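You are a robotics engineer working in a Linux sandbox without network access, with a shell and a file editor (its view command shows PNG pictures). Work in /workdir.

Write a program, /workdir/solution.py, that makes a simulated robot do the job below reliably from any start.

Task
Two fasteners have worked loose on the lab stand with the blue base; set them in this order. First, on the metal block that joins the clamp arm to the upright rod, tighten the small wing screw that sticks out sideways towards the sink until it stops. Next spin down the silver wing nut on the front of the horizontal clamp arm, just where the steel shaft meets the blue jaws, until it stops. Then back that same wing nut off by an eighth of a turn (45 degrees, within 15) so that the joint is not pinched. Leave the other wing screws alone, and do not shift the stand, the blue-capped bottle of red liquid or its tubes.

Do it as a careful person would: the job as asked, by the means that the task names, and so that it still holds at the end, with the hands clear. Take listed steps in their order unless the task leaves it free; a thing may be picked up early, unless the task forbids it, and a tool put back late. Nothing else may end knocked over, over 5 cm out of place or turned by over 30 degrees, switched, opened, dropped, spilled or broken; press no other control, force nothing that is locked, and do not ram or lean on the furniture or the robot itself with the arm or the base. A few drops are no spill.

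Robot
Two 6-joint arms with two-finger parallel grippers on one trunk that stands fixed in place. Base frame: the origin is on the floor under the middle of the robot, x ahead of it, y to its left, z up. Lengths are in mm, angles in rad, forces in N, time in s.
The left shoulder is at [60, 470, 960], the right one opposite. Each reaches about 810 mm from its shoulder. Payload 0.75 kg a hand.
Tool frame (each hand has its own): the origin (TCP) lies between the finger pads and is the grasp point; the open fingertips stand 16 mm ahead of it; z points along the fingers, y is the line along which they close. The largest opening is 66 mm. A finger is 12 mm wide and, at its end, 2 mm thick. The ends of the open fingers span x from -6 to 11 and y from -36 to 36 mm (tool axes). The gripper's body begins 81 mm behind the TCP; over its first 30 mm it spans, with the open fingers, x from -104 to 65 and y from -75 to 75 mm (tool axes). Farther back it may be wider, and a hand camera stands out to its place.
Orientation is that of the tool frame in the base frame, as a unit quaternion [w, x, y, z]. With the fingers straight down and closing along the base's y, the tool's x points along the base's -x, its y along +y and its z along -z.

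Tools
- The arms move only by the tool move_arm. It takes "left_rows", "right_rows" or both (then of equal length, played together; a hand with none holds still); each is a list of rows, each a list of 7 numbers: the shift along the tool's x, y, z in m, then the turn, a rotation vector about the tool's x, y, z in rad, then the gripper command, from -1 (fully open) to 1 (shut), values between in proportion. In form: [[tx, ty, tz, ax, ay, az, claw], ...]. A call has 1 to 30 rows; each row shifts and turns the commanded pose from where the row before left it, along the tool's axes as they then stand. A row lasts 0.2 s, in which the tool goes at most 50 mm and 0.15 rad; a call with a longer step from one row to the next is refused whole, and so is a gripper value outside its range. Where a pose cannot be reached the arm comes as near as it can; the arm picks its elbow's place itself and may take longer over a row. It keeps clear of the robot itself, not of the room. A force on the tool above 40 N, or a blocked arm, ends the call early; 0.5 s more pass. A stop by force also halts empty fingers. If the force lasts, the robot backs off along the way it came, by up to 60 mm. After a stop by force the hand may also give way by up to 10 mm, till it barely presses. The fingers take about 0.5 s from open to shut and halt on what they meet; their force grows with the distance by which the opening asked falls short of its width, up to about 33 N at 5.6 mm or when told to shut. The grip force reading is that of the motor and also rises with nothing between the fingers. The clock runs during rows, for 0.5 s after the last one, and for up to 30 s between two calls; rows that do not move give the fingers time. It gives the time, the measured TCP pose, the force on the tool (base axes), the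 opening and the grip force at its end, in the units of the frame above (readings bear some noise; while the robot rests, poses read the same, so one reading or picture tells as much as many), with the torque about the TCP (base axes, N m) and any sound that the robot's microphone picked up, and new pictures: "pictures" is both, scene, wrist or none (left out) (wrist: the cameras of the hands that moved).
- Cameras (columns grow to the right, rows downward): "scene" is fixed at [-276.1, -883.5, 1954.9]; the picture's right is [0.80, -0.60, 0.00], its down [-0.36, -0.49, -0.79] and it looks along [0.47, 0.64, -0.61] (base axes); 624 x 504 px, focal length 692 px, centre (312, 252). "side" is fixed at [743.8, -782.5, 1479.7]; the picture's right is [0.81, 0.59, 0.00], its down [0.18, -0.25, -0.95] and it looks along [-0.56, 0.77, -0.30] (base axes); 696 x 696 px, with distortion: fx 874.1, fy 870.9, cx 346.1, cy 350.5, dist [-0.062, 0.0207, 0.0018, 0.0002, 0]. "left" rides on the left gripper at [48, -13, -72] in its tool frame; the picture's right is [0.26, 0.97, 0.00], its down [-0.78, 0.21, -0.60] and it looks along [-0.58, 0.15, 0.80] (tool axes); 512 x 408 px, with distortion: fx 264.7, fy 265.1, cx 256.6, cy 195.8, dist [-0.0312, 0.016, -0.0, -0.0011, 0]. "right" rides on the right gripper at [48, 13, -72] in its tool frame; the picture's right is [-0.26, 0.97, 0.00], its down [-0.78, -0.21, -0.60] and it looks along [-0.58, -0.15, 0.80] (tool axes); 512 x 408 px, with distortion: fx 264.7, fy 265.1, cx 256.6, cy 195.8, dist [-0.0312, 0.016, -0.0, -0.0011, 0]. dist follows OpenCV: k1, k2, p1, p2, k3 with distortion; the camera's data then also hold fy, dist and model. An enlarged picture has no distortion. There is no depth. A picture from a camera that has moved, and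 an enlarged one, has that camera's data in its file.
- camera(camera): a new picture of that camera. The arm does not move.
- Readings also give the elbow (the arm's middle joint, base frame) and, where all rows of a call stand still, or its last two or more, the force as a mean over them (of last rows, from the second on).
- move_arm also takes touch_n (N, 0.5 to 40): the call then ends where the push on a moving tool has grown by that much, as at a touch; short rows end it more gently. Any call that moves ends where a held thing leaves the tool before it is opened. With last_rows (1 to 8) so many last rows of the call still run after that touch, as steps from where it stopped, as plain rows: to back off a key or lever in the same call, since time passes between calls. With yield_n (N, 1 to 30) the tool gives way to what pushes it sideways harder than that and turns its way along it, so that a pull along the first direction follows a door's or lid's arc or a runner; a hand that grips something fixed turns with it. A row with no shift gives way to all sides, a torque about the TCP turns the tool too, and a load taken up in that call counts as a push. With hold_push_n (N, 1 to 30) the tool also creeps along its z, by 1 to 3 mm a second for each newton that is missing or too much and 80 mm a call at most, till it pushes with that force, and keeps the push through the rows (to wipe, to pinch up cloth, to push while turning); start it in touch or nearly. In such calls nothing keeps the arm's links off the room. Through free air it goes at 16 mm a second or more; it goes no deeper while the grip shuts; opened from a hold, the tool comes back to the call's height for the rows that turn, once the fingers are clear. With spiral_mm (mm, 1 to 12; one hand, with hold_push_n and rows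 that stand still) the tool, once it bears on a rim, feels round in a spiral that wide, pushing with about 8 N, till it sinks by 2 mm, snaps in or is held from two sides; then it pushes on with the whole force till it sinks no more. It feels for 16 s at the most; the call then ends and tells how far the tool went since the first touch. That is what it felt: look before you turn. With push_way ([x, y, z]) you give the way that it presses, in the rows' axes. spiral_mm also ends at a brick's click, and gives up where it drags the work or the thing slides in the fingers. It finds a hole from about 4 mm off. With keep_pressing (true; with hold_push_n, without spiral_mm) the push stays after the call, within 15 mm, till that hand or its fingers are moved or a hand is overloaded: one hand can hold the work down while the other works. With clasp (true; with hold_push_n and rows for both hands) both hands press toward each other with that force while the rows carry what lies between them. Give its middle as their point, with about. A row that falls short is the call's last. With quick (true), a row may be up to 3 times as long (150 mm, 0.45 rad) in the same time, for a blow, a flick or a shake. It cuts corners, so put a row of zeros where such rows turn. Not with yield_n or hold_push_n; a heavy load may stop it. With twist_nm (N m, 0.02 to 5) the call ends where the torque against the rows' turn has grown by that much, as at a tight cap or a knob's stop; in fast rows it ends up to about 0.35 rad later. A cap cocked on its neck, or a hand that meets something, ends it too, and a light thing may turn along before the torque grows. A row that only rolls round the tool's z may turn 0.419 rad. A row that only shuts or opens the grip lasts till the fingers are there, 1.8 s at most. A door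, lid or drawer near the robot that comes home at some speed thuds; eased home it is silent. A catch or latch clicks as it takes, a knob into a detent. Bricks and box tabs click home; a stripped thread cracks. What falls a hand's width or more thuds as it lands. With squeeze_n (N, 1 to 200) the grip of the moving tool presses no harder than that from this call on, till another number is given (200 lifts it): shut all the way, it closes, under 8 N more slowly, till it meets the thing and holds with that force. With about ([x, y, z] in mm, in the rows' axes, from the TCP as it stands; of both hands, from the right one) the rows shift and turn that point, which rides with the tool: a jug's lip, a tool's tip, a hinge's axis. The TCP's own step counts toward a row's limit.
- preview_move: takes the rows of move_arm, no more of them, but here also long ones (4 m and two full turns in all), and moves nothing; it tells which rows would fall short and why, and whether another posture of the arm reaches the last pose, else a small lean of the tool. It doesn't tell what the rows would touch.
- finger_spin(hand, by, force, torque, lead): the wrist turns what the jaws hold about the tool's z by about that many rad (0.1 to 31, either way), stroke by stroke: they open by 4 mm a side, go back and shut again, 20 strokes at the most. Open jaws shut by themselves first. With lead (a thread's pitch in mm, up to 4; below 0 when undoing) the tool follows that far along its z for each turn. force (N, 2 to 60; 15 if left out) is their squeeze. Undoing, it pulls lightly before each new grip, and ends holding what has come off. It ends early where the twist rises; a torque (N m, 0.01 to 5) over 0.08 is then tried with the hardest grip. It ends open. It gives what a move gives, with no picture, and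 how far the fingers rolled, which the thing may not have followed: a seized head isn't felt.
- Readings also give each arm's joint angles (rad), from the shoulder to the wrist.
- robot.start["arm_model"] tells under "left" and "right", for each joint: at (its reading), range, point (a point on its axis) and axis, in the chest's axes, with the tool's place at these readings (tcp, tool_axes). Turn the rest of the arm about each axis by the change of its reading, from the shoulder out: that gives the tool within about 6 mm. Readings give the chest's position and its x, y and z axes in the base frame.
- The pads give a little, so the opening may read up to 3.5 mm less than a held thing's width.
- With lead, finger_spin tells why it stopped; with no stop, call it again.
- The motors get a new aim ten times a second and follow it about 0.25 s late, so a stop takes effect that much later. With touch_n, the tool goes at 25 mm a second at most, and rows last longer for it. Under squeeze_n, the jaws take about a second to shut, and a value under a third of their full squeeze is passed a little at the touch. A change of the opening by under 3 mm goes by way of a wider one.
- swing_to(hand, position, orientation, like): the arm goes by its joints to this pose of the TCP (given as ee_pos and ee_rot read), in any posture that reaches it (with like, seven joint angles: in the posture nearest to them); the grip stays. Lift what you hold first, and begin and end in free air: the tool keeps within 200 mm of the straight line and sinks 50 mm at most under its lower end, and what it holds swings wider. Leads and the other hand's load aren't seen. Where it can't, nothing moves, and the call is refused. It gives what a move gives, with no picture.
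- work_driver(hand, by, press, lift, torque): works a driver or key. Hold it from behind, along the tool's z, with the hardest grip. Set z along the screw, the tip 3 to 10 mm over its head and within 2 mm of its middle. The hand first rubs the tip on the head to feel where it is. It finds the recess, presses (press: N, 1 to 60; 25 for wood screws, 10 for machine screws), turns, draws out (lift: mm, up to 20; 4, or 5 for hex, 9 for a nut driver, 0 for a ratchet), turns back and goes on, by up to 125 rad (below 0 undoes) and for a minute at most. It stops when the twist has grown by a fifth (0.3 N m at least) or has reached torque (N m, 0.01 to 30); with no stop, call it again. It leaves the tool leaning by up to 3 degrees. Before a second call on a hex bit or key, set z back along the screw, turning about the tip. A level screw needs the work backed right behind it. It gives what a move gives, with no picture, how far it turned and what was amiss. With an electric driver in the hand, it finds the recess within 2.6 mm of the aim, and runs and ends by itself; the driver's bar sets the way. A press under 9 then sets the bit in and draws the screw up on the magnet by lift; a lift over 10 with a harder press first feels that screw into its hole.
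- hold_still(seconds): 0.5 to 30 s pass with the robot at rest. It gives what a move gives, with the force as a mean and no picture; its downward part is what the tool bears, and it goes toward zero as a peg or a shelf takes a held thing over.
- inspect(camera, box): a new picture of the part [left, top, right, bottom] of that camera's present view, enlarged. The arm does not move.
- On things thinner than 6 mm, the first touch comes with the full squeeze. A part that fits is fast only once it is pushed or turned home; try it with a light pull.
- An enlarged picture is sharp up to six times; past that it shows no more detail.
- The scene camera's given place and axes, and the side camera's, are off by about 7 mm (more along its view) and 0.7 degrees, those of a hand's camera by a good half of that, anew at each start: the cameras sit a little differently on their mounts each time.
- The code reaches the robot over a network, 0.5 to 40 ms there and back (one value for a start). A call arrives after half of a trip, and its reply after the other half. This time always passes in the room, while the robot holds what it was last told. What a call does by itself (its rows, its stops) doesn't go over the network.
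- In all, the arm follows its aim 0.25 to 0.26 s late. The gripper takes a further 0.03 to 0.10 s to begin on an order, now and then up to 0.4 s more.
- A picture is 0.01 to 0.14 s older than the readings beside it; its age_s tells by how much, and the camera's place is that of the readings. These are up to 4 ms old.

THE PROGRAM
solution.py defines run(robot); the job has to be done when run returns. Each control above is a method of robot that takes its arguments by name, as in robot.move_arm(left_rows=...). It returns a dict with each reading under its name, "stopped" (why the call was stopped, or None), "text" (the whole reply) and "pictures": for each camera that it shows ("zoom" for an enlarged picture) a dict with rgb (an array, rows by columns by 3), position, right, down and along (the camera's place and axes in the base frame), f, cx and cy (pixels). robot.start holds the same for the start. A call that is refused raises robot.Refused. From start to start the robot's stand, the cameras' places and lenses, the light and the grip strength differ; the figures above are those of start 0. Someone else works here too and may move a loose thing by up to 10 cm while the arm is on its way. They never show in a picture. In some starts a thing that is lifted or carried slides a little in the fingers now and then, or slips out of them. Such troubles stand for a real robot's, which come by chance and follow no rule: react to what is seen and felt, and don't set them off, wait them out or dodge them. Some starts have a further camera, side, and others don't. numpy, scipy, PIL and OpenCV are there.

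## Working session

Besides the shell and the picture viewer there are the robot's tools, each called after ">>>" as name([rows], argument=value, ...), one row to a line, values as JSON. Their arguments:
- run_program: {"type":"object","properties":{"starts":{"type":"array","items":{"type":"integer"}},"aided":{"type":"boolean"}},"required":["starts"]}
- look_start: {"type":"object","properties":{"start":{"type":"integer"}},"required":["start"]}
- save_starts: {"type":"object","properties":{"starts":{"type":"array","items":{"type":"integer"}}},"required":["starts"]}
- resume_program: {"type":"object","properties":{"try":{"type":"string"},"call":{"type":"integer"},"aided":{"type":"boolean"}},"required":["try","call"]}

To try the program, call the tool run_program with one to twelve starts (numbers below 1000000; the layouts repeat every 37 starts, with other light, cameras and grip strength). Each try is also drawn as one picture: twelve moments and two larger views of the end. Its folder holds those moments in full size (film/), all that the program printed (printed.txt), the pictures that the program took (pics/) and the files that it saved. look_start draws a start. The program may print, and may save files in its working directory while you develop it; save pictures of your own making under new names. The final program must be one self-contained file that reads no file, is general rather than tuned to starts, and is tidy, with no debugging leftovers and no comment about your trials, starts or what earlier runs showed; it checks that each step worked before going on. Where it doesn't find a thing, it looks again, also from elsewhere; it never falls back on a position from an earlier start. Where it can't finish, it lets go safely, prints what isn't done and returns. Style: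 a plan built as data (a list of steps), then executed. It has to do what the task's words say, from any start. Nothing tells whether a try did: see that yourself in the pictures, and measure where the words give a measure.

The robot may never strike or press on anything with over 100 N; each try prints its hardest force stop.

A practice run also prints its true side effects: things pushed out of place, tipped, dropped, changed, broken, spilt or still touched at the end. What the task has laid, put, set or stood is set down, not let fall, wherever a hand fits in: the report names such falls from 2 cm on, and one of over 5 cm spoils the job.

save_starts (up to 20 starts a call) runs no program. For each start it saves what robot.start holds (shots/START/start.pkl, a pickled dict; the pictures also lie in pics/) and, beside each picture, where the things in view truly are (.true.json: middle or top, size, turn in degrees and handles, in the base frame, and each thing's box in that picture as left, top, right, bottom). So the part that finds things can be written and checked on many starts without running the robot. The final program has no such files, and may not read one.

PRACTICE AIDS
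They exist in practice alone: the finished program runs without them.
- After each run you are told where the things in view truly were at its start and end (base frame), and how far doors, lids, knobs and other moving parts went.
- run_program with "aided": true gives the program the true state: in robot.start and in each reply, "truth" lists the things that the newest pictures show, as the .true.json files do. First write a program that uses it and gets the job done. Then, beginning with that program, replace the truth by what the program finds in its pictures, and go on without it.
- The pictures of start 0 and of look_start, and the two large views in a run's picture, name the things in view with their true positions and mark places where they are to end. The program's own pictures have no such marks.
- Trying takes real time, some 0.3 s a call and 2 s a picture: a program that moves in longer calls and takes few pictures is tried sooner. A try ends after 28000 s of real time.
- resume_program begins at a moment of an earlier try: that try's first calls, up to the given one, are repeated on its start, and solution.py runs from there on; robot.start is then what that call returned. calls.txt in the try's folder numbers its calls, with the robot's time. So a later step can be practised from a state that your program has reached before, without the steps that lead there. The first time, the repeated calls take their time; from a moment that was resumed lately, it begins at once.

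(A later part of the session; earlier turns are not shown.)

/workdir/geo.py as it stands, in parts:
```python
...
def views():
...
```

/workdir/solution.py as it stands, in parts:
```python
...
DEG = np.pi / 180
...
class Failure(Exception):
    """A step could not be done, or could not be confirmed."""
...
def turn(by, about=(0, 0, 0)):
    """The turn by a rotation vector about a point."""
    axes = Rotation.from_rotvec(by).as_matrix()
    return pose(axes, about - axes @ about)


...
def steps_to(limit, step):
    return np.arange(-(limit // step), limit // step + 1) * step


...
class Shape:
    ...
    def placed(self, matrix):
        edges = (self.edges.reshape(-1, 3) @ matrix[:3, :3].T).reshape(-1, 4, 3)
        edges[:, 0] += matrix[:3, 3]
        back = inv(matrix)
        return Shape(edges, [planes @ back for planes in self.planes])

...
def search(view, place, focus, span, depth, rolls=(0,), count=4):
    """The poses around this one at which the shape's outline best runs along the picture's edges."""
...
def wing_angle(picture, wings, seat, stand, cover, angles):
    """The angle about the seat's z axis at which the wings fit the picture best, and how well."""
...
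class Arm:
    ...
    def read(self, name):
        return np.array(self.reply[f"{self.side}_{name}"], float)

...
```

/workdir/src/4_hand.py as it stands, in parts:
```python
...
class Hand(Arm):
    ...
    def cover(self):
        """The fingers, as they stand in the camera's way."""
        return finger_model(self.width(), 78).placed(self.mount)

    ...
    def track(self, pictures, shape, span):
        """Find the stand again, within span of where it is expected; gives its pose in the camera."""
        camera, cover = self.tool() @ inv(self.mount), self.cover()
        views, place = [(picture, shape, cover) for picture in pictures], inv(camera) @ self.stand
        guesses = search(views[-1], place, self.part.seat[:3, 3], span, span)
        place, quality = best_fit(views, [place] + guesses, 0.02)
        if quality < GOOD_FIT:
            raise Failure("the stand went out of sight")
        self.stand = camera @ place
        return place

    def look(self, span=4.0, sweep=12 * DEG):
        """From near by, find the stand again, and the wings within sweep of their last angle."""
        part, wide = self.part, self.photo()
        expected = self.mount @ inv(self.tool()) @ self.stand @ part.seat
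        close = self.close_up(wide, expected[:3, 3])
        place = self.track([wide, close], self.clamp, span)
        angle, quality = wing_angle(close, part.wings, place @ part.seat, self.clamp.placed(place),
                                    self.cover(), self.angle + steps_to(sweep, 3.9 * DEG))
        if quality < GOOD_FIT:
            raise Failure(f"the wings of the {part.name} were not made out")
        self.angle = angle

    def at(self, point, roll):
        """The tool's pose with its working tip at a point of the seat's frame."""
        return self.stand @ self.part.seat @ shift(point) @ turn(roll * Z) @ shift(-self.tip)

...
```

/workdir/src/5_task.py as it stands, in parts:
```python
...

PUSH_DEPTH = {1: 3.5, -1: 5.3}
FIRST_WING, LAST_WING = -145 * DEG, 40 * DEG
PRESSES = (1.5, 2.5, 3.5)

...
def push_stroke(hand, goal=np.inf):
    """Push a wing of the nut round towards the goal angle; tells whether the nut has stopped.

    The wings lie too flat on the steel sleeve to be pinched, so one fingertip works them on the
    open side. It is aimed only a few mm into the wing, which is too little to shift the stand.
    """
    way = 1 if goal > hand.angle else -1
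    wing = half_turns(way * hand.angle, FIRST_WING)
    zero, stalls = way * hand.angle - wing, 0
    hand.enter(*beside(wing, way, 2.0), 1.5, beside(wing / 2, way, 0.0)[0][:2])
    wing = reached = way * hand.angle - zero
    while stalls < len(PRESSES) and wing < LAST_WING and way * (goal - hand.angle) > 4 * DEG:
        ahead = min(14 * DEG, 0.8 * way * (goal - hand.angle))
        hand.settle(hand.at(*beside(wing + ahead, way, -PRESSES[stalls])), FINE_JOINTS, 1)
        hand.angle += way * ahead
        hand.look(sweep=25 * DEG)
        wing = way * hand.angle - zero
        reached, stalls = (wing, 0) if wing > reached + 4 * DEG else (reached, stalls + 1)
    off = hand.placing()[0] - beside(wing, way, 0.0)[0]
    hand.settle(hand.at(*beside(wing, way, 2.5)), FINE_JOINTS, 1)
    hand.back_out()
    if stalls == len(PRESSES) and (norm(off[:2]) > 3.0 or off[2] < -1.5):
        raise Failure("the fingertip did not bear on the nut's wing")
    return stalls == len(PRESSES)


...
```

```bash
cd /workdir; cat runs/012_start5/log.txt | sed -e 's/seat \[[^]]*\]//; s/  */ /g'; cat runs/012_start0/log.txt | sed -e 's/seat \[[^]]*\]//; s/  */ /g'
```

```text
cal 0.82 [ 42.4 11.8 -59.4]
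survey 0.56 [ 425.7 30.3 1055.4]
mid 0.53 [ 13.7 4. -122.4]
01 t=18 q=0.48 goal [ 0. 0. -45.] tip [ -0.1 -4. -43.7] roll 1 lean [-2.6 -0.8] wing -50.4 (0.61) err -0.4 w 66.0 F [ 1. -13.6 -7.8] 
02 t=24 q=0.50 goal [ 0. 0. -30.] tip [ 1.1 -1. -32.1] roll 129 lean [-1.1 -0.6] wing -50.8 (0.49) err -0.8 w 20.1 F [ 1.2 -7. -6.6] 
03 t=30 q=0.45 goal [ 0. 0. -10.] tip [ -2.2 -1.6 -10.6] roll 130 lean [-0.1 -0.6] wing -51.2 (0.42) err -1.2 w 20.1 F [0.7 2.7 2.2] 
04 t=35 q=0.42 goal [ 0. 0. -2.5] tip [-0.1 -1. -3.2] roll 129 lean [0.4 0.8] wing -50.1 (0.33) err -0.1 w 20.1 F [ 2. -0.7 0.1] 
05 t=40 q=0.42 goal [0. 0. 5.3] tip [-1.5 -0.7 5. ] roll 129 lean [0.5 1.8] wing -52.6 (0.30) err -2.6 w 20.1 F [ 2.3 -0.7 0.2] 
survey 0.44 [ 428.6 26.4 1050.1]
mid 0.56 [ 9.4 9.3 -122.3]
06 t=63 q=0.51 goal [ 0. 0. -45.] tip [ -1. -5.3 -49.2] roll 1 lean [-1.4 -0.4] wing -50.5 (0.56) err -0.5 w 66.0 F [ 1.8 -14.7 -6.3] 
07 t=69 q=0.49 goal [ 0. 0. -30.] tip [ 1.8 -0.8 -31.4] roll 129 lean [-0.8 -0.2] wing -50.7 (0.52) err -0.7 w 19.7 F [ 1. -7.3 -3.8] 
08 t=75 q=0.45 goal [ 0. 0. -10.] tip [-2.7 -0.7 -9.7] roll 130 lean [-0.2 -0.7] wing -51.1 (0.41) err -1.1 w 19.7 F [0.9 2.5 0.7] 
09 t=80 q=0.41 goal [ 0. 0. -2.5] tip [ 0.4 -0.8 -2.3] roll 130 lean [0.9 0.7] wing -51.0 (0.58) err -1.0 w 19.7 F [ 2.1 -0.8 -0.2] 
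10 t=85 q=0.41 goal [0. 0. 5.3] tip [-0.5 -0.3 5.2] roll 129 lean [0.2 1.4] wing -51.4 (0.32) err -1.4 w 19.7 F [ 1.2 -8.8 -3.9] 
survey 0.33 [ 421.2 30.9 1071.4]
survey 0.54 [ 426.4 29.1 1056.8]
mid 0.53 [ 14.2 3.7 -125. ]
11 t=115 q=0.47 goal [ 0. 0. -45.] tip [ -1. -4.2 -44.6] roll 1 lean [-2.3 -0.8] wing -50.0 (0.58) err -0.0 w 65.6 F [ 1.6 -14.2 -7.5] 
12 t=120 q=0.49 goal [ 0. 0. -30.] tip [ 1.3 -0.8 -32.3] roll 130 lean [-1.4 -0.3] wing -51.0 (0.50) err -1.0 w 20.4 F [ 1.3 -12.9 -5. ] 
13 t=126 q=0.38 goal [ 0. 0. -10.] tip [ -5.6 -0.5 -10.8] roll 130 lean [ 0. -1.] wing -50.2 (0.49) err -0.2 w 20.4 F [-0.4 -2.5 -0.6] 
14 t=132 q=0.43 goal [ 0. 0. -2.5] tip [-0.7 -1.6 -2.8] roll 130 lean [ 0.6 -0.1] wing -54.1 (0.28) err -4.1 w 20.4 F [ 0.3 -9.5 -3.5] 
cal 0.80 [ 51.9 11.8 -71.6]
survey 0.56 [ 474.7 -36.2 1070.8]
mid 0.51 [ 31.2 9.3 -131.4]
01 t=19 q=0.47 goal [ 0. 0. -45.] tip [ -0.8 2.8 -49.5] roll 0 lean [-1.3 -0.1] wing -50.0 (0.58) err 0.0 w 65.9 F [ 1.6 -16.8 -7.2] 
02 t=24 q=0.48 goal [ 0. 0. -30.] tip [ 1.4 -1.2 -32.2] roll 130 lean [-0.5 -0.4] wing -50.6 (0.53) err -0.6 w 20.0 F [ 1.7 -11.8 -5.1] 
03 t=30 q=0.43 goal [ 0. 0. -10.] tip [ -2.7 -1.3 -10.4] roll 131 lean [-0.8 -0.4] wing -50.8 (0.46) err -0.8 w 20.0 F [ 1.3 -8.2 -2.8] 
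04 t=35 q=0.40 goal [ 0. 0. -2.5] tip [-1.1 0.4 -2.3] roll 129 lean [0.2 0.9] wing -50.9 (0.50) err -0.9 w 20.0 F [1.4 1.6 0.4] 
05 t=41 q=0.42 goal [0. 0. 5.3] tip [-1.2 -0.3 5.2] roll 130 lean [1.1 1.7] wing -50.4 (0.53) err -0.4 w 20.0 F [ 1.6 -4.2 -2.4] 
06 t=43 q=0.41 goal [0. 0. 5.3] tip [-0.1 -0.2 4.7] roll 130 lean [1.5 1.8] wing -50.2 (0.53) err -0.2 w 20.0 F [ 0.7 -3.7 -0.6] 
[3.0 -0.03] [3.0 -0.02] [3.0 -0.10] [3.0 -0.05] [3.0 -0.02] [3.0 -0.04] [3.0 -0.01] [3.0 0.01] [3.5 -0.21] [4.8 -0.28] [6.2 -0.34] 07 t=60 q=0.44 goal [0. 0. 5.3] tip [0.5 1.1 4.8] roll 195 lean [0.7 1.7] wing 1.4 (0.60) err 1.4 w 6.2 F [-0. -0.6 0.2] 
08 t=65 q=0.42 goal [ 0.5 1.1 -30. ] tip [-10.6 3.8 -28.1] roll 196 lean [-0.3 0.1] wing 0.3 (0.55) err 0.3 w 20.2 F [-5.5 16.5 7.6] 
cal 0.81 [ 53.7 -14.3 -72.4]
survey 0.52 [ 456. -32. 1068.4]
mid 0.50 [ 12.9 0.8 -114.7]
09 t=99 q=0.50 goal [ 0. 0. -45.] tip [ 0.7 -2.2 -46.2] roll 0 lean [-0.2 -0.5] wing -77.0 (0.53) err -2.0 w 65.9 F [ 0.2 -15.3 -4.1] 
10 t=102 q=0.46 goal [ 7.8 -13.2 -30. ] tip [ -5.2 -8.6 -29.6] roll -44 lean [-0.2 0.7] wing -75.0 (0.46) err -0.0 w 49.9 F [-1.9 16.8 1.8] 
11 t=105 q=0.46 goal [ 7.8 -13.2 -10. ] tip [ 4.6 -12.2 -9.7] roll -44 lean [-0.4 0. ] wing -72.9 (0.47) err 2.1 w 49.9 F [-1.6 -3.9 0.4] 
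12 t=111 q=0.47 goal [ -6.8 -10.3 -2.5] tip [ -7.2 -10.1 -2.5] roll -45 lean [-3.3 1.2] wing -75.2 (0.44) err -0.2 w 49.9 F [2.2 1.2 0.6] 
13 t=116 q=0.45 goal [ -6.8 -10.3 3.5] tip [ -6.6 -10.2 3.6] roll -45 lean [-3. 1.6] wing -74.5 (0.42) err 0.5 w 49.9 F [2.7 1.3 0.7] 
14 t=118 q=0.45 goal [ 3.1 -12.3 3.5] tip [ 0.9 -13. 3.9] roll -45 lean [-0.8 0.9] wing -63.0 (0.34) err -0.8 w 50.6 F [1.2 4.7 0.4] 
15 t=120 q=0.45 goal [ 6.4 -12.9 3.5] tip [ 4.2 -14.5 3.8] roll -45 lean [0.4 0.6] wing -55.4 (0.35) err -0.9 w 50.4 F [1.7 5.5 0.2] 
16 t=123 q=0.45 goal [ 8.1 -12.4 3.5] tip [ 5. -14.3 3.8] roll -42 lean [0.7 1. ] wing -53.4 (0.36) err -1.2 w 50.4 F [ 1.2 3.4 -0.3] 
17 t=125 q=0.46 goal [ 9.1 -11.3 3.5] tip [ 5.6 -14.2 3.6] roll -39 lean [1. 1.4] wing -51.9 (0.35) err -1.3 w 50.6 F [-0.2 -6.5 -3.1] 
18 t=127 q=0.45 goal [ 10. -10.3 3.5] tip [ 8.4 -11.8 4.2] roll -38 lean [1.8 2.1] wing -27.9 (0.41) err 2.0 w 50.2 F [ 0.1 -3.3 -0.6] 
19 t=131 q=0.47 goal [12.9 -7.3 3.5] tip [10.3 -9.2 4.5] roll -14 lean [0.2 3.8] wing -19.6 (0.36) err 0.0 w 50.4 F [ 1.6 -0.2 -0.2] 
20 t=133 q=0.45 goal [14. -5.7 3.5] tip [12.2 -7. 4.9] roll -10 lean [0.6 4.5] wing -5.1 (0.39) err 1.0 w 50.2 F [2.2 6. 3. ] 
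21 t=135 q=0.41 goal [15.3 -3.2 3.5] tip [13.5 -5.1 4.7] roll -10 lean [0.9 5.1] wing 6.2 (0.46) err 2.1 w 50.4 F [0.7 4.9 1.9] 
22 t=138 q=0.47 goal [15.6 -1.1 3.5] tip [15. -3.2 4.7] roll -10 lean [1.5 5.6] wing 19.4 (0.44) err 2.9 w 50.4 F [ 1.1 0.7 -0.5] 
23 t=140 q=0.50 goal [15.4 1.3 3.5] tip [14.9 -1.8 5. ] roll -9 lean [1.3 6.1] wing 28.8 (0.45) err 3.8 w 50.6 F [-0.5 -6.3 -0.6] 
24 t=142 q=0.49 goal [14.9 3. 3.5] tip [14.8 -1.5 5.9] roll -10 lean [1.4 6.2] wing 28.8 (0.43) err 3.8 w 50.9 F [ 2.6 -1.3 -1.5] 
25 t=144 q=0.49 goal [14.3 3.7 3.5] tip [14.7 -1.4 6.4] roll -10 lean [1.4 6.3] wing 27.9 (0.42) err 2.9 w 50.9 F [ 2.1 -2.8 -1.7] 
26 t=146 q=0.49 goal [13.7 4.3 3.5] tip [14.5 -1.4 6.8] roll -10 lean [1.4 6.4] wing 28.6 (0.45) err 3.6 w 51.0 F [ 3.5 2.5 -0.2] 
27 t=152 q=0.43 goal [ 17.2 -3.3 -30. ] tip [ 18.2 -5. -30.6] roll -9 lean [ 0.4 -0.3] wing 28.6 (0.46) err 3.6 w 49.9 F [ -1.4 -15.5 -2.2] 
28 t=155 q=0.49 goal [-12.5 -8.8 -30. ] tip [ -7.8 -10.2 -31.7] roll 28 lean [-0.9 -0.5] wing 25.6 (0.43) err 0.6 w 49.9 F [3.3 4.2 1.1] 
29 t=161 q=0.49 goal [-12.5 -8.8 -10. ] tip [-14.5 -8.2 -9.8] roll 29 lean [0.4 0.1] wing 24.4 (0.43) err -0.6 w 49.9 F [ 1.8 -4.2 -0.5] 
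30 t=165 q=0.49 goal [ -9. -13.4 -2.5] tip [ -8.8 -13.3 -2.7] roll 29 lean [ 2.1 -0.6] wing 24.5 (0.47) err -0.5 w 49.9 F [1.9 1.1 1.2] 
31 t=170 q=0.46 goal [ -9. -13.4 5.3] tip [-10.1 -13.2 4.7] roll 28 lean [1.8 0. ] wing 25.3 (0.46) err 0.3 w 49.9 F [0.1 3.5 1.3] 
32 t=173 q=0.48 goal [-13.2 -6.7 5.3] tip [-14. -9. 5.9] roll 12 lean [1.4 2.3] wing 21.6 (0.44) err 1.5 w 50.2 F [ 2.2 0.6 -0.7] 
33 t=176 q=0.46 goal [-13.9 -5. 5.3] tip [-15.1 -7.1 6.1] roll 10 lean [1.2 2.9] wing 12.2 (0.42) err 1.8 w 50.4 F [ 0.3 -4.8 -2.2] 
34 t=178 q=0.46 goal [-14.8 -4.5 5.3] tip [-15.2 -7. 6.1] roll 10 lean [1.3 2.9] wing 11.2 (0.44) err 1.1 w 50.4 F [ 1.4 -4.1 -0.9] 
35 t=180 q=0.46 goal [-14.8 -3.4 5.3] tip [-15.8 -5.6 6.3] roll 10 lean [1.4 3.3] wing 3.8 (0.44) err 1.1 w 50.4 F [ 0.8 -3.6 -0.9] 
36 t=182 q=0.46 goal [-15.3 -3. 5.3] tip [-15.8 -5.6 6.3] roll 10 lean [1.4 3.3] wing 3.2 (0.44) err 1.1 w 50.2 F [1.1 2.1 0.6] 
37 t=183 q=0.46 goal [-15.2 -1.9 5.3] tip [-16.5 -4. 6.3] roll 10 lean [1.6 3.8] wing -5.4 (0.41) err 0.4 w 50.2 F [1.5 3.6 1.9] 
38 t=185 q=0.46 goal [-15.5 -2.3 5.3] tip [-16.8 -4. 6.2] roll 10 lean [1.6 3.8] wing -6.1 (0.43) err -0.2 w 50.1 F [0.6 0.3 0.3] 
39 t=187 q=0.46 goal [-15.3 -1.3 5.3] tip [-17.3 -3.4 6.3] roll 10 lean [1.4 4.1] wing -9.1 (0.43) err -0.6 w 50.2 F [0.6 2.4 0.9] 
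40 t=189 q=0.45 goal [-15. -0.2 5.3] tip [-16.8 -2.6 6.3] roll 10 lean [2. 4.4] wing -14.1 (0.40) err -1.4 w 50.2 F [1.8 2.3 1. ] 
41 t=196 q=0.46 goal [-17.6 -7.4 -30. ] tip [-26. -9.3 -29.7] roll 10 lean [-0.8 0.2] wing -14.0 (0.45) err -1.2 w 49.9 F [-3. -5.9 -0.3] 
```

```bash
cd /workdir && python3 - <<'E'
p='src/4_hand.py';s=open(p).read()
old=s[s.index("        place = self.track([wide, close], self.clamp, span)"):s.index("    def at(self")]
new='''        place, cover = self.track([wide, close], self.clamp, span), self.cover()
        angle, _ = wing_angle(close, part.wings, place @ part.seat, self.clamp.placed(place), cover,
                              self.angle + steps_to(sweep, 3.9 * DEG))
        shape = self.clamp + part.wings.placed(part.seat @ turn(angle * Z))
        place = self.track([wide, close], shape, 0)
        angle, quality = wing_angle(close, part.wings, place @ part.seat, self.clamp.placed(place),
                                    cover, [angle])
        if quality < 0.25:
            raise Failure(f"the wings of the {part.name} were not made out")
        self.angle = angle

'''
s=s.replace(old,new)
s=s.replace("guesses = search(views[-1], place, self.part.seat[:3, 3], span, span)\n","guesses = search(views[-1], place, self.part.seat[:3, 3], span, span) if span else []\n")
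open(p,'w').write(s)
p='src/5_task.py';s=open(p).read()
s=s.replace("PRESSES = (1.5, 2.5, 3.5)","PRESSES = (2.2, 3.6, 5.0)").replace("PUSH_DEPTH = {1: 3.5, -1: 5.3}","PUSH_DEPTH = {1: 3.1, -1: 5.3}")
s=s.replace("way * (goal - hand.angle) > 4 * DEG","way * (goal - hand.angle) > 3 * DEG")
open(p,'w').write(s)
E
cat src/[1-5]*.py dbg.py > solution.py; cat ba2.py | head -70
```

```text
from geo import *
from fing import fblock
from ba import *
from mont import mont
import re,sys
FT=pickle.load(open('fing.pkl','rb'))[1]
g,groups=pickle.load(open(sys.argv[1],'rb'));V={v['name']:v for v in views()}
g={**G0,**g,**eval(sys.argv[3])}
groups=[G for G in groups if G['q']>.345]
for G in groups:
    v=V[G['name']];G['obs']=[(Picture(v['cam']),0,() if v['tag'] in('scene','side') else [(fblock(66),FT[re.match(r'\d+',v['name']).group()+v['hand']])])]
make=lambda g,a:solids(g)
def sel(sh,i,wt,G):
    b=sh.part[i]==sh.names.index('base');P=sh.P[i]
    return ~(b&((P[:,0]>20)&(P[:,1]>20)|(P[:,1]>200)&(P[:,0]>-20)|(wt<1)))&~((sh.part[i]==sh.names.index('bt'))&(P[:,1]>112))
keys=[k for k in G0 if k not in('bt_y2','sc_r','n_dy','n_dz','bt_r0')]
psd=lambda k: .02 if k in('adx','adz','n_sl','n_tw','n_dy','n_dz') else 2 if k in('pa_a','n_a') or k[:2]=='b_' else .5
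for sig in eval(sys.argv[4]): g=ba_step(g,keys,groups,make,sig,psd,sel)
print({k:round(float(v),3 if abs(v)<.5 else 2) for k,v in g.items()});print(np.round([G['q'] for G in groups],2))
pickle.dump((g,[{k:v for k,v in G.items() if k!='obs'} for G in groups]),open(sys.argv[2],'wb'))
sh=Shape(solids(g));ims=[];lab=[]
for G in groups:
    if G['name'] in ('2l70','2l76','2l82','2l85'):
        ims.append(draw(sh,G['obs'][0][0],G['T']));lab.append(G['name'])
mont(ims,4,'v/a.png',(500,400),lab)
```

>>> run_program(starts=[5,1,18,2], aided=true)

```text
start 5: the program ran to its end; ended at 184 s after 171 calls; force stops 0; side effects: none; picture: runs/013_start5/film.png
truly, at the start (base frame, mm): boss head wing screw middle [449.0, -9.0, 1075.0], turned to 50.0 degrees (shut 0.0, open 180.0); clamp shaft wing nut middle [424.0, 110.0, 1076.0], turned to 100.0 degrees (shut 0.0, open 180.0); green crocodile clip middle [482.0, 297.0, 1131.0], turned -89.0 degrees; pump track shoe middle [434.0, 305.0, 995.0], slid to -0.0 (shut 0.0, open 6.0); flow cell middle [445.0, 253.0, 1086.0], turned -89.0 degrees; tube connector middle [396.0, 371.0, 907.0], turned -53.0 degrees; pump rotor middle [437.0, 306.0, 962.0], turned to -0.0 degrees (shut 0.0, open 360.0); pump speed knob middle [489.0, 283.0, 1041.0], turned to 124.1 degrees (shut 0.0, open 270.0); yellow crocodile clip middle [438.0, 220.0, 1140.0], turned -89.0 degrees; green test lead middle [583.0, 486.0, 1064.0]; sponge middle [450.0, -600.0, 916.0]; peristaltic pump middle [514.0, 330.0, 982.0], turned -73.0 degrees; feed tube middle [369.0, 231.0, 947.0]; tube connector middle [402.0, 172.0, 1069.0], turned 161.0 degrees; return line middle [490.0, 199.0, 1154.0]; clamp jaw middle [456.0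, 183.0, 1077.0], turned to 0.0 degrees (shut 0.0, open 8.0)
truly, at the end (base frame, mm): boss head wing screw middle [449.0, -9.0, 1075.0], turned to -0.0 degrees (shut 0.0, open 180.0); clamp shaft wing nut middle [424.0, 109.0, 1076.0], turned to 39.7 degrees (shut 0.0, open 180.0); green crocodile clip middle [482.0, 297.0, 1131.0], turned -89.0 degrees; pump track shoe middle [434.0, 305.0, 995.0], slid to -0.0 (shut 0.0, open 6.0); flow cell middle [446.0, 253.0, 1086.0], turned -89.0 degrees; tube connector middle [396.0, 371.0, 907.0], turned -53.0 degrees; pump rotor middle [437.0, 306.0, 962.0], turned to 0.0 degrees (shut 0.0, open 360.0); green test lead middle [583.0, 486.0, 1064.0]; yellow crocodile clip middle [438.0, 220.0, 1140.0], turned -89.0 degrees; sponge middle [450.0, -600.0, 916.0]; peristaltic pump middle [514.0, 330.0, 982.0], turned -73.0 degrees; feed tube middle [369.0, 231.0, 947.0]; tube connector middle [402.0, 172.0, 1069.0], turned 161.0 degrees; return line middle [490.0, 198.0, 1154.0]; clamp jaw middle [456.0, 183.0, 1077.0], turned to 0.0 degrees (shut 0.0, open 8.0); tube connector middle [435.0, 234.0, 948.0], turned 72.0 degrees
truly, parts that move: boss head wing screw turns from 0 (shut) to 180 (open) degrees: 50 at the start, -0 to 50 on the way, -0 at the end; clamp shaft wing nut turns from 0 (shut) to 180 (open) degrees: 100 at the start, -0 to 100 on the way, 39.7 at the end; pump track shoe slides from 0 (shut) to 6 (open) mm: -0 at the start, -0 to -0 on the way, -0 at the end; pump rotor turns from 0 (shut) to 360 (open) degrees: -0 at the start, -0 to -0 on the way, 0 at the end; pump speed knob turns from 0 (shut) to 270 (open) degrees: 124.1 at the start, 124.1 to 124.1 on the way, 124.1 at the end; clamp jaw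 turns from 0 (shut) to 8 (open) degrees: 0 at the start, 0 to 0 on the way, 0 at the end; stand clamp slides from 0 (shut) to 250 (open) mm: -56.5 at the start, -56.5 to -56.5 on the way, -56.5 at the end; clamp wing screw turns from 0 (shut) to 360 (open) degrees: 0.2 at the start, 0.2 to 0.2 on the way, 0.2 at the end
Done: find the wing screw on the boss head.
Done: tighten the wing screw until it stops.
Done: take the right hand clear.
Done: find the wing nut on the clamp arm.
Done: spin the wing nut down until it stops.
The wing nut is 44 degrees off its stop.
Done: back the wing nut off by an eighth of a turn.
Done: take the left hand clear.

start 1: the program ran to its end; ended at 249 s after 228 calls; force stops 0; side effects: none; picture: runs/013_start1/film.png
truly, at the start (base frame, mm): boss head wing screw middle [499.0, -9.0, 1075.0], turned to 50.0 degrees (shut 0.0, open 180.0); clamp shaft wing nut middle [474.0, 110.0, 1076.0], turned to 100.0 degrees (shut 0.0, open 180.0); tube clamp lever middle [474.0, 364.0, 1010.0], turned to -0.0 degrees (shut 0.0, open 70.0); pump direction switch middle [513.0, 355.0, 1039.0], turned to 0.0 degrees (shut -25.0, open 25.0); green crocodile clip middle [532.0, 297.0, 1131.0], turned -89.0 degrees; pump inlet tube middle [465.0, 377.0, 933.0]; pump track shoe middle [484.0, 305.0, 995.0], slid to -0.0 (shut 0.0, open 6.0); tube connector middle [446.0, 371.0, 907.0], turned -53.0 degrees; flow cell middle [495.0, 253.0, 1086.0], turned -89.0 degrees; pump rotor middle [487.0, 306.0, 962.0], turned to -0.0 degrees (shut 0.0, open 360.0); yellow crocodile clip middle [488.0, 220.0, 1140.0], turned -89.0 degrees; sponge middle [500.0, -600.0, 916.0]; feed tube middle [419.0, 231.0, 947.0]; green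 test lead middle [633.0, 486.0, 1064.0]; peristaltic pump middle [564.0, 330.0, 982.0], turned -73.0 degrees; clamp jaw middle [506.0, 183.0, 1077.0], turned to 0.0 degrees (shut 0.0, open 8.0)
truly, at the end (base frame, mm): boss head wing screw middle [500.0, -9.0, 1075.0], turned to -0.0 degrees (shut 0.0, open 180.0); clamp shaft wing nut middle [474.0, 109.0, 1076.0], turned to 42.6 degrees (shut 0.0, open 180.0); green crocodile clip middle [532.0, 297.0, 1131.0], turned -89.0 degrees; pump track shoe middle [484.0, 305.0, 995.0], slid to -0.0 (shut 0.0, open 6.0); flow cell middle [496.0, 253.0, 1086.0], turned -89.0 degrees; pump rotor middle [487.0, 306.0, 962.0], turned to 0.0 degrees (shut 0.0, open 360.0); yellow crocodile clip middle [488.0, 220.0, 1140.0], turned -89.0 degrees; feed tube middle [419.0, 231.0, 947.0]; sponge middle [500.0, -600.0, 916.0]; green test lead middle [633.0, 486.0, 1064.0]; tube connector middle [452.0, 172.0, 1069.0], turned 161.0 degrees; peristaltic pump middle [564.0, 330.0, 982.0], turned -73.0 degrees; clamp jaw middle [506.0, 183.0, 1077.0], turned to 0.0 degrees (shut 0.0, open 8.0); return line middle [540.0, 198.0, 1154.0]; suction tube middle [481.0, 134.0, 1128.0]; used beaker middle [600.0, -370.0, 947.0], turned -90.0 degrees
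truly, parts that move: boss head wing screw turns from 0 (shut) to 180 (open) degrees: 50 at the start, -0 to 50.9 on the way, -0 at the end; clamp shaft wing nut turns from 0 (shut) to 180 (open) degrees: 100 at the start, -0 to 100 on the way, 42.6 at the end; tube clamp lever turns from 0 (shut) to 70 (open) degrees: -0 at the start, -0 to -0 on the way, -0 at the end; pump direction switch turns from -25 (shut) to 25 (open) degrees: 0 at the start, 0 to 0 on the way, 0 at the end; pump track shoe slides from 0 (shut) to 6 (open) mm: -0 at the start, -0 to -0 on the way, -0 at the end; pump rotor turns from 0 (shut) to 360 (open) degrees: -0 at the start, -0 to -0 on the way, 0 at the end; clamp jaw turns from 0 (shut) to 8 (open) degrees: 0 at the start, 0 to 0 on the way, 0 at the end; stand clamp slides from 0 (shut) to 250 (open) mm: -56.5 at the start, -56.5 to -56.5 on the way, -56.5 at the end
Done: find the wing screw on the boss head.
Could not tighten the wing screw until it stops: the fingers could not be placed at the wing screw.
Done: tighten the wing screw until it stops.
Done: take the right hand clear.
Done: find the wing nut on the clamp arm.
Done: spin the wing nut down until it stops.
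The wing nut is 47 degrees off its stop.
Done: back the wing nut off by an eighth of a turn.
Done: take the left hand clear.

start 18: the program ran to its end; ended at 194 s after 175 calls; force stops 0; side effects: none; picture: runs/013_start18/film.png
truly, at the start (base frame, mm): boss head wing screw middle [449.0, -59.0, 1075.0], turned to 50.0 degrees (shut 0.0, open 180.0); clamp shaft wing nut middle [424.0, 60.0, 1076.0], turned to 100.0 degrees (shut 0.0, open 180.0); tube clamp lever middle [424.0, 314.0, 1010.0], turned to -0.0 degrees (shut 0.0, open 70.0); green crocodile clip middle [482.0, 247.0, 1131.0], turned -89.0 degrees; green test lead middle [583.0, 436.0, 1064.0]; flow cell middle [445.0, 203.0, 1086.0], turned -89.0 degrees; pump speed knob middle [489.0, 233.0, 1041.0], turned to 124.1 degrees (shut 0.0, open 270.0); used beaker middle [550.0, -420.0, 947.0], turned -90.0 degrees; sponge middle [450.0, -650.0, 916.0]; yellow crocodile clip middle [438.0, 170.0, 1140.0], turned -89.0 degrees; peristaltic pump middle [514.0, 280.0, 982.0], turned -73.0 degrees; red bottle cap middle [565.0, -260.0, 1040.0], turned -175.0 degrees; feed tube middle [369.0, 181.0, 947.0]; return line middle [490.0, 149.0, 1154.0]; tube connector middle [402.0, 122.0, 1069.0], turned 161.0 degrees; clamp jaw middle [456.0, 133.0, 1077.0], turned to 0.0 degrees (shut 0.0, open 8.0)
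truly, at the end (base frame, mm): boss head wing screw middle [449.0, -59.0, 1075.0], turned to -0.0 degrees (shut 0.0, open 180.0); clamp shaft wing nut middle [424.0, 59.0, 1076.0], turned to 42.9 degrees (shut 0.0, open 180.0); tube clamp lever middle [424.0, 314.0, 1010.0], turned to -0.0 degrees (shut 0.0, open 70.0); green crocodile clip middle [482.0, 247.0, 1131.0], turned -89.0 degrees; green test lead middle [583.0, 436.0, 1064.0]; flow cell middle [446.0, 203.0, 1086.0], turned -89.0 degrees; pump speed knob middle [489.0, 233.0, 1041.0], turned to 124.1 degrees (shut 0.0, open 270.0); used beaker middle [550.0, -420.0, 947.0], turned -90.0 degrees; sponge middle [450.0, -650.0, 916.0]; peristaltic pump middle [514.0, 280.0, 982.0], turned -73.0 degrees; yellow crocodile clip middle [438.0, 170.0, 1140.0], turned -89.0 degrees; red bottle cap middle [565.0, -260.0, 1040.0], turned -175.0 degrees; feed tube middle [369.0, 181.0, 947.0]; tube connector middle [402.0, 122.0, 1069.0], turned 161.0 degrees; return line middle [490.0, 148.0, 1154.0]; tube connector middle [435.0, 184.0, 948.0], turned 72.0 degrees
truly, parts that move: boss head wing screw turns from 0 (shut) to 180 (open) degrees: 50 at the start, -0 to 50.2 on the way, -0 at the end; clamp shaft wing nut turns from 0 (shut) to 180 (open) degrees: 100 at the start, -0 to 100 on the way, 42.9 at the end; tube clamp lever turns from 0 (shut) to 70 (open) degrees: -0 at the start, -0 to -0 on the way, -0 at the end; pump speed knob turns from 0 (shut) to 270 (open) degrees: 124.1 at the start, 124.1 to 124.1 on the way, 124.1 at the end; clamp jaw turns from 0 (shut) to 8 (open) degrees: 0 at the start, 0 to 0 on the way, 0 at the end; stand clamp slides from 0 (shut) to 250 (open) mm: -56.5 at the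 start, -56.5 to -56.5 on the way, -56.5 at the end; pump track shoe slides from 0 (shut) to 6 (open) mm: -0 at the start, -0 to -0 on the way, -0 at the end; pump rotor turns from 0 (shut) to 360 (open) degrees: -0 at the start, -0 to -0 on the way, -0 at the end
Done: find the wing screw on the boss head.
Done: tighten the wing screw until it stops.
Done: take the right hand clear.
Done: find the wing nut on the clamp arm.
Done: spin the wing nut down until it stops.
The wing nut is 47 degrees off its stop.
Done: back the wing nut off by an eighth of a turn.
Done: take the left hand clear.

start 2: the program ran to its end; ended at 196 s after 182 calls; force stops 0; side effects: none; picture: runs/013_start2/film.png
truly, at the start (base frame, mm): boss head wing screw middle [449.0, -9.0, 1075.0], turned to 50.0 degrees (shut 0.0, open 180.0); clamp shaft wing nut middle [424.0, 110.0, 1076.0], turned to 100.0 degrees (shut 0.0, open 180.0); tube clamp lever middle [424.0, 364.0, 1010.0], turned to -0.0 degrees (shut 0.0, open 70.0); green crocodile clip middle [482.0, 297.0, 1131.0], turned -89.0 degrees; pump track shoe middle [434.0, 305.0, 995.0], slid to -0.0 (shut 0.0, open 6.0); flow cell middle [445.0, 253.0, 1086.0], turned -89.0 degrees; tube connector middle [396.0, 371.0, 907.0], turned -53.0 degrees; pump rotor middle [437.0, 306.0, 962.0], turned to -0.0 degrees (shut 0.0, open 360.0); pump speed knob middle [489.0, 283.0, 1041.0], turned to 124.1 degrees (shut 0.0, open 270.0); yellow crocodile clip middle [438.0, 220.0, 1140.0], turned -89.0 degrees; green test lead middle [583.0, 486.0, 1064.0]; sponge middle [450.0, -600.0, 916.0]; peristaltic pump middle [514.0, 330.0, 982.0], turned -73.0 degrees; feed tube middle [369.0, 231.0, 947.0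]; return line middle [490.0, 199.0, 1154.0]; clamp jaw middle [456.0, 183.0, 1077.0], turned to 0.0 degrees (shut 0.0, open 8.0)
truly, at the end (base frame, mm): boss head wing screw middle [449.0, -9.0, 1075.0], turned to -0.0 degrees (shut 0.0, open 180.0); clamp shaft wing nut middle [424.0, 109.0, 1076.0], turned to 42.3 degrees (shut 0.0, open 180.0); tube clamp lever middle [424.0, 364.0, 1010.0], turned to -0.0 degrees (shut 0.0, open 70.0); green crocodile clip middle [482.0, 297.0, 1131.0], turned -89.0 degrees; pump track shoe middle [434.0, 305.0, 995.0], slid to -0.0 (shut 0.0, open 6.0); flow cell middle [446.0, 253.0, 1086.0], turned -89.0 degrees; pump rotor middle [437.0, 306.0, 962.0], turned to 0.0 degrees (shut 0.0, open 360.0); pump speed knob middle [489.0, 283.0, 1041.0], turned to 124.1 degrees (shut 0.0, open 270.0); yellow crocodile clip middle [438.0, 220.0, 1140.0], turned -89.0 degrees; green test lead middle [583.0, 486.0, 1064.0]; peristaltic pump middle [514.0, 330.0, 982.0], turned -73.0 degrees; sponge middle [450.0, -600.0, 916.0]; feed tube middle [369.0, 231.0, 947.0]; tube connector middle [402.0, 172.0, 1069.0], turned 161.0 degrees; cell feed line middle [437.0, 228.0, 976.0]; return line middle [490.0, 198.0, 1154.0]
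truly, parts that move: boss head wing screw turns from 0 (shut) to 180 (open) degrees: 50 at the start, -0 to 50 on the way, -0 at the end; clamp shaft wing nut turns from 0 (shut) to 180 (open) degrees: 100 at the start, -0 to 100 on the way, 42.3 at the end; tube clamp lever turns from 0 (shut) to 70 (open) degrees: -0 at the start, -0 to -0 on the way, -0 at the end; pump track shoe slides from 0 (shut) to 6 (open) mm: -0 at the start, -0 to -0 on the way, -0 at the end; pump rotor turns from 0 (shut) to 360 (open) degrees: -0 at the start, -0 to -0 on the way, 0 at the end; pump speed knob turns from 0 (shut) to 270 (open) degrees: 124.1 at the start, 124.1 to 124.1 on the way, 124.1 at the end; clamp jaw turns from 0 (shut) to 8 (open) degrees: 0 at the start, 0 to 0 on the way, 0 at the end; stand clamp slides from 0 (shut) to 250 (open) mm: -56.5 at the start, -56.5 to -56.5 on the way, -56.5 at the end
Done: find the wing screw on the boss head.
Done: tighten the wing screw until it stops.
Done: take the right hand clear.
Done: find the wing nut on the clamp arm.
Done: spin the wing nut down until it stops.
The wing nut is 45 degrees off its stop.
Done: back the wing nut off by an eighth of a turn.
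Done: take the left hand clear.
```

```bash
cd /workdir; cat runs/013_start1/log.txt | sed -e 's/F \[[^]]*\]//; s/  */ /g' | head -48
```

```text
cal 0.83 [ 46.6 12.8 -72.1]
survey 0.51 [ 511.1 18.4 1089.4]
mid 0.54 [ 24.6 -3.1 -119.1]
01 t=20 q=0.50 goal [ 0. 0. -45.] tip [ 4.9 0.6 -47.8] roll -0 lean [-0.9 0.2] wing -50.4 (0.57) err -0.4 w 66.0 seat [ 510.5 -21.9 1082.1]
02 t=26 q=0.46 goal [ 0. 0. -30.] tip [ 2.2 0. -29.8] roll 130 lean [-0.6 0.2] wing -49.4 (0.53) err 0.6 w 20.4 seat [ 509.8 -22.3 1081.1]
03 t=32 q=0.46 goal [ 0. 0. -10.] tip [-2.7 0.1 -8.8] roll 130 lean [-0.4 -0. ] wing -49.6 (0.54) err 0.4 w 20.4 seat [ 509.5 -22.1 1080.5]
04 t=37 q=0.45 goal [ 0. 0. -2.5] tip [ 1.2 0.4 -1.9] roll 129 lean [0.5 0.7] wing -50.6 (0.59) err -0.6 w 20.4 seat [ 509.2 -22.1 1080.2]
05 t=42 q=0.45 goal [0. 0. 5.3] tip [ 3.1 -0.6 6.9] roll 129 lean [0.1 1.3] wing -50.9 (0.58) err -0.9 w 20.4 seat [ 508.8 -21.7 1080.2]
06 t=46 q=0.45 goal [0. 0. 5.3] tip [2.8 0.3 6.1] roll 129 lean [-0.2 1.3] wing -48.6 (0.58) err 1.4 w 20.4 seat [ 509. -21.7 1080.3]
07 t=51 q=0.46 goal [0. 0. 5.3] tip [3.5 0.9 6.1] roll 130 lean [-0.6 1.1] wing -48.6 (0.59) err 1.4 w 20.4 seat [ 509. -21.6 1080.4]
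08 t=55 q=0.46 goal [0. 0. 5.3] tip [5.6 1.7 6. ] roll 128 lean [-1.5 0.4] wing -50.5 (0.63) err -0.5 w 20.4 seat [ 508.4 -21.4 1080.2]
09 t=60 q=0.45 goal [0. 0. 5.3] tip [1.1 0.5 6. ] roll 129 lean [-3.3 -0.1] wing -50.5 (0.60) err -0.5 w 20.4 seat [ 508.4 -21.6 1080.3]
survey 0.48 [ 514.4 22.7 1090.3]
mid 0.53 [ 26. 1.8 -116.4]
10 t=82 q=0.49 goal [ 0. 0. -45.] tip [ 3.8 0.3 -47.6] roll -0 lean [-1.1 -0.2] wing -50.8 (0.59) err -0.8 w 66.0 seat [ 510.2 -21.9 1081.8]
11 t=87 q=0.46 goal [ 0. 0. -30.] tip [ 1.8 -0.2 -31.5] roll 129 lean [-0.6 0.2] wing -49.4 (0.56) err 0.6 w 19.8 seat [ 509.7 -22.4 1081. ]
12 t=92 q=0.44 goal [ 0. 0. -10.] tip [-0.7 0.8 -9.9] roll 129 lean [0.1 0.1] wing -48.5 (0.58) err 1.5 w 19.8 seat [ 509.5 -22.1 1080.7]
13 t=97 q=0.47 goal [ 0. 0. -2.5] tip [ 1.1 1.2 -2.8] roll 129 lean [0.6 1.1] wing -48.3 (0.58) err 1.7 w 19.8 seat [ 509.5 -21.7 1080.5]
14 t=100 q=0.45 goal [0. 0. 5.3] tip [0.3 0.6 5.6] roll 129 lean [0.3 2.1] wing -49.1 (0.55) err 0.9 w 19.8 seat [ 509.1 -21.9 1080. ]
[3.2 -0.15] [3.2 0.02] [3.2 0.01] [3.2 -0.04] [3.2 -0.04] [3.2 -0.04] [3.0 -0.03] [3.0 -0.02] [3.4 -0.17] [4.6 -0.30] [6.0 -0.40] 15 t=117 q=0.44 goal [0. 0. 5.3] tip [-0.4 1. 5.7] roll 194 lean [-0.1 1.4] wing 1.7 (0.60) err 1.7 w 6.0 seat [ 508.5 -22.3 1080. ]
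16 t=122 q=0.46 goal [ -0.4 1. -30. ] tip [-19.1 3.2 -27.8] roll 196 lean [-1.1 -0.2] wing 1.4 (0.66) err 1.4 w 19.8 seat [ 509.6 -22.3 1080.9]
cal 0.74 [ 48.4 -5.7 -69.9]
survey 0.47 [ 508.1 11.1 1104.8]
mid 0.46 [ 26.6 -5.6 -109.5]
17 t=153 q=0.48 goal [ 0. 0. -45.] tip [ 4.6 -2.4 -43.6] roll -1 lean [ 0.7 -0.5] wing -76.7 (0.45) err -1.7 w 66.0 seat [ 468.3 93.9 1090.8]
18 t=156 q=0.45 goal [ 7.8 -13.1 -30. ] tip [ -3.2 -8.7 -29.9] roll -44 lean [-1.1 0.3] wing -75.3 (0.48) err -0.3 w 50.0 seat [ 468.7 94.4 1089.7]
19 t=159 q=0.43 goal [ 7.8 -13.1 -10. ] tip [ 10.9 -12.6 -10.5] roll -46 lean [0.3 0.1] wing -76.5 (0.52) err -1.5 w 50.0 seat [ 469. 95.2 1088.4]
20 t=165 q=0.44 goal [ -6.7 -10.4 -2.5] tip [-6.7 -9.9 -2.6] roll -45 lean [-4.7 1.9] wing -75.8 (0.40) err -0.8 w 50.0 seat [ 469.2 95.5 1087.5]
21 t=168 q=0.44 goal [ -6.7 -10.4 3.1] tip [-6.5 -9.4 3.3] roll -45 lean [-4.6 2.7] wing -76.8 (0.41) err -1.8 w 50.0 seat [ 468.9 95.8 1087.5]
22 t=170 q=0.40 goal [ 2.9 -11.7 3.1] tip [ 2.1 -13.4 3.4] roll -45 lean [-2.1 1.5] wing -59.7 (0.33) err -0.3 w 50.2 seat [ 468.9 95.7 1087.5]
23 t=172 q=0.41 goal [ 7.6 -12.4 3.1] tip [ 6.5 -14.4 3.4] roll -45 lean [-1.1 1.2] wing -46.3 (0.35) err -0.4 w 50.4 seat [ 469. 95.5 1087.5]
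24 t=175 q=0.41 goal [ 10.3 -10.4 3.1] tip [ 9. -12.3 4.3] roll -32 lean [-1.4 2.5] wing -34.1 (0.35) err -0.8 w 50.4 seat [ 468.9 95.4 1087.2]
25 t=178 q=0.41 goal [12.3 -8. 3.1] tip [ 11.1 -10.9 4.4] roll -20 lean [-1.9 3.4] wing -27.3 (0.33) err -0.9 w 50.4 seat [ 468.8 95.7 1087.2]
26 t=180 q=0.40 goal [13.1 -6.5 3.1] tip [12.7 -8.9 4.7] roll -13 lean [-1.8 3.9] wing -16.3 (0.33) err -0.8 w 50.4 seat [ 468.5 95.6 1087.4]
27 t=182 q=0.38 goal [14.4 -4.5 3.1] tip [14. -7. 4.6] roll -10 lean [-1.9 4.1] wing -5.5 (0.36) err 0.3 w 50.4 seat [ 469.1 95.8 1087.4]
28 t=184 q=0.41 goal [15.1 -2.6 3.1] tip [15.1 -5. 4.6] roll -10 lean [-1.9 4.8] wing 8.0 (0.42) err 1.9 w 50.4 seat [ 469.1 95.6 1087.3]
29 t=186 q=0.42 goal [15.4 -0.2 3.1] tip [15.2 -2.9 4.8] roll -9 lean [-1.6 5.4] wing 20.8 (0.40) err 2.1 w 50.4 seat [ 469.3 95.9 1087.3]
30 t=188 q=0.44 goal [15. 2.1 3.1] tip [15.4 -1.8 6.1] roll -10 lean [-1.5 6. ] wing 28.0 (0.44) err 3.0 w 50.4 seat [ 468.9 95.5 1087.4]
31 t=190 q=0.44 goal [14.5 3.4 3.1] tip [15.3 -1.5 6.2] roll -10 lean [-1.6 6.1] wing 27.9 (0.42) err 2.9 w 50.8 seat [ 468.9 95.4 1087.4]
32 t=192 q=0.44 goal [13.6 4.4 3.1] tip [14.1 -1.6 6.9] roll -9 lean [-2. 5.9] wing 27.8 (0.43) err 2.8 w 50.8 seat [ 469.1 95.6 1087.3]
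33 t=194 q=0.43 goal [12.7 5.5 3.1] tip [13.9 -1.5 7.3] roll -10 lean [-2.3 6.2] wing 28.0 (0.40) err 3.0 w 51.0 seat [ 469.1 95.7 1087.3]
34 t=200 q=0.43 goal [ 18.4 -3.8 -30. ] tip [ 19.2 -5. -29.8] roll -9 lean [-1.2 -0.7] wing 28.0 (0.47) err 3.0 w 50.0 seat [ 470.2 95.4 1089.4]
35 t=202 q=0.47 goal [-12.5 -8.8 -30. ] tip [ -8.5 -10.6 -27.2] roll 27 lean [ 1.3 -0.2] wing 24.5 (0.47) err -0.5 w 50.0 seat [ 467.4 92.5 1089.3]
36 t=208 q=0.47 goal [-12.5 -8.8 -10. ] tip [-15.6 -8. -9.5] roll 28 lean [-0.6 -0.2] wing 23.8 (0.43) err -1.2 w 50.0 seat [ 467. 93.1 1087.9]
37 t=213 q=0.46 goal [ -9.1 -13.3 -2.5] tip [ -8.3 -13.1 -2.3] roll 28 lean [ 1.8 -0.3] wing 23.9 (0.46) err -1.1 w 50.0 seat [ 467. 93.3 1087.6]
38 t=218 q=0.45 goal [ -9.1 -13.3 5.3] tip [-10.1 -12.7 4.7] roll 27 lean [1.5 0.8] wing 24.4 (0.43) err -0.6 w 49.8 seat [ 466.8 93.2 1086.9]
39 t=221 q=0.44 goal [-13.4 -5.8 5.3] tip [-14. -7.9 5.8] roll 10 lean [0.2 2.9] wing 16.6 (0.41) err 0.8 w 50.2 seat [ 466.8 92.8 1086.3]
40 t=223 q=0.44 goal [-14.4 -4.6 5.3] tip [-14.5 -7.3 5.9] roll 10 lean [0.2 3. ] wing 13.6 (0.42) err 0.2 w 50.4 seat [ 466.9 93. 1086.3]
```

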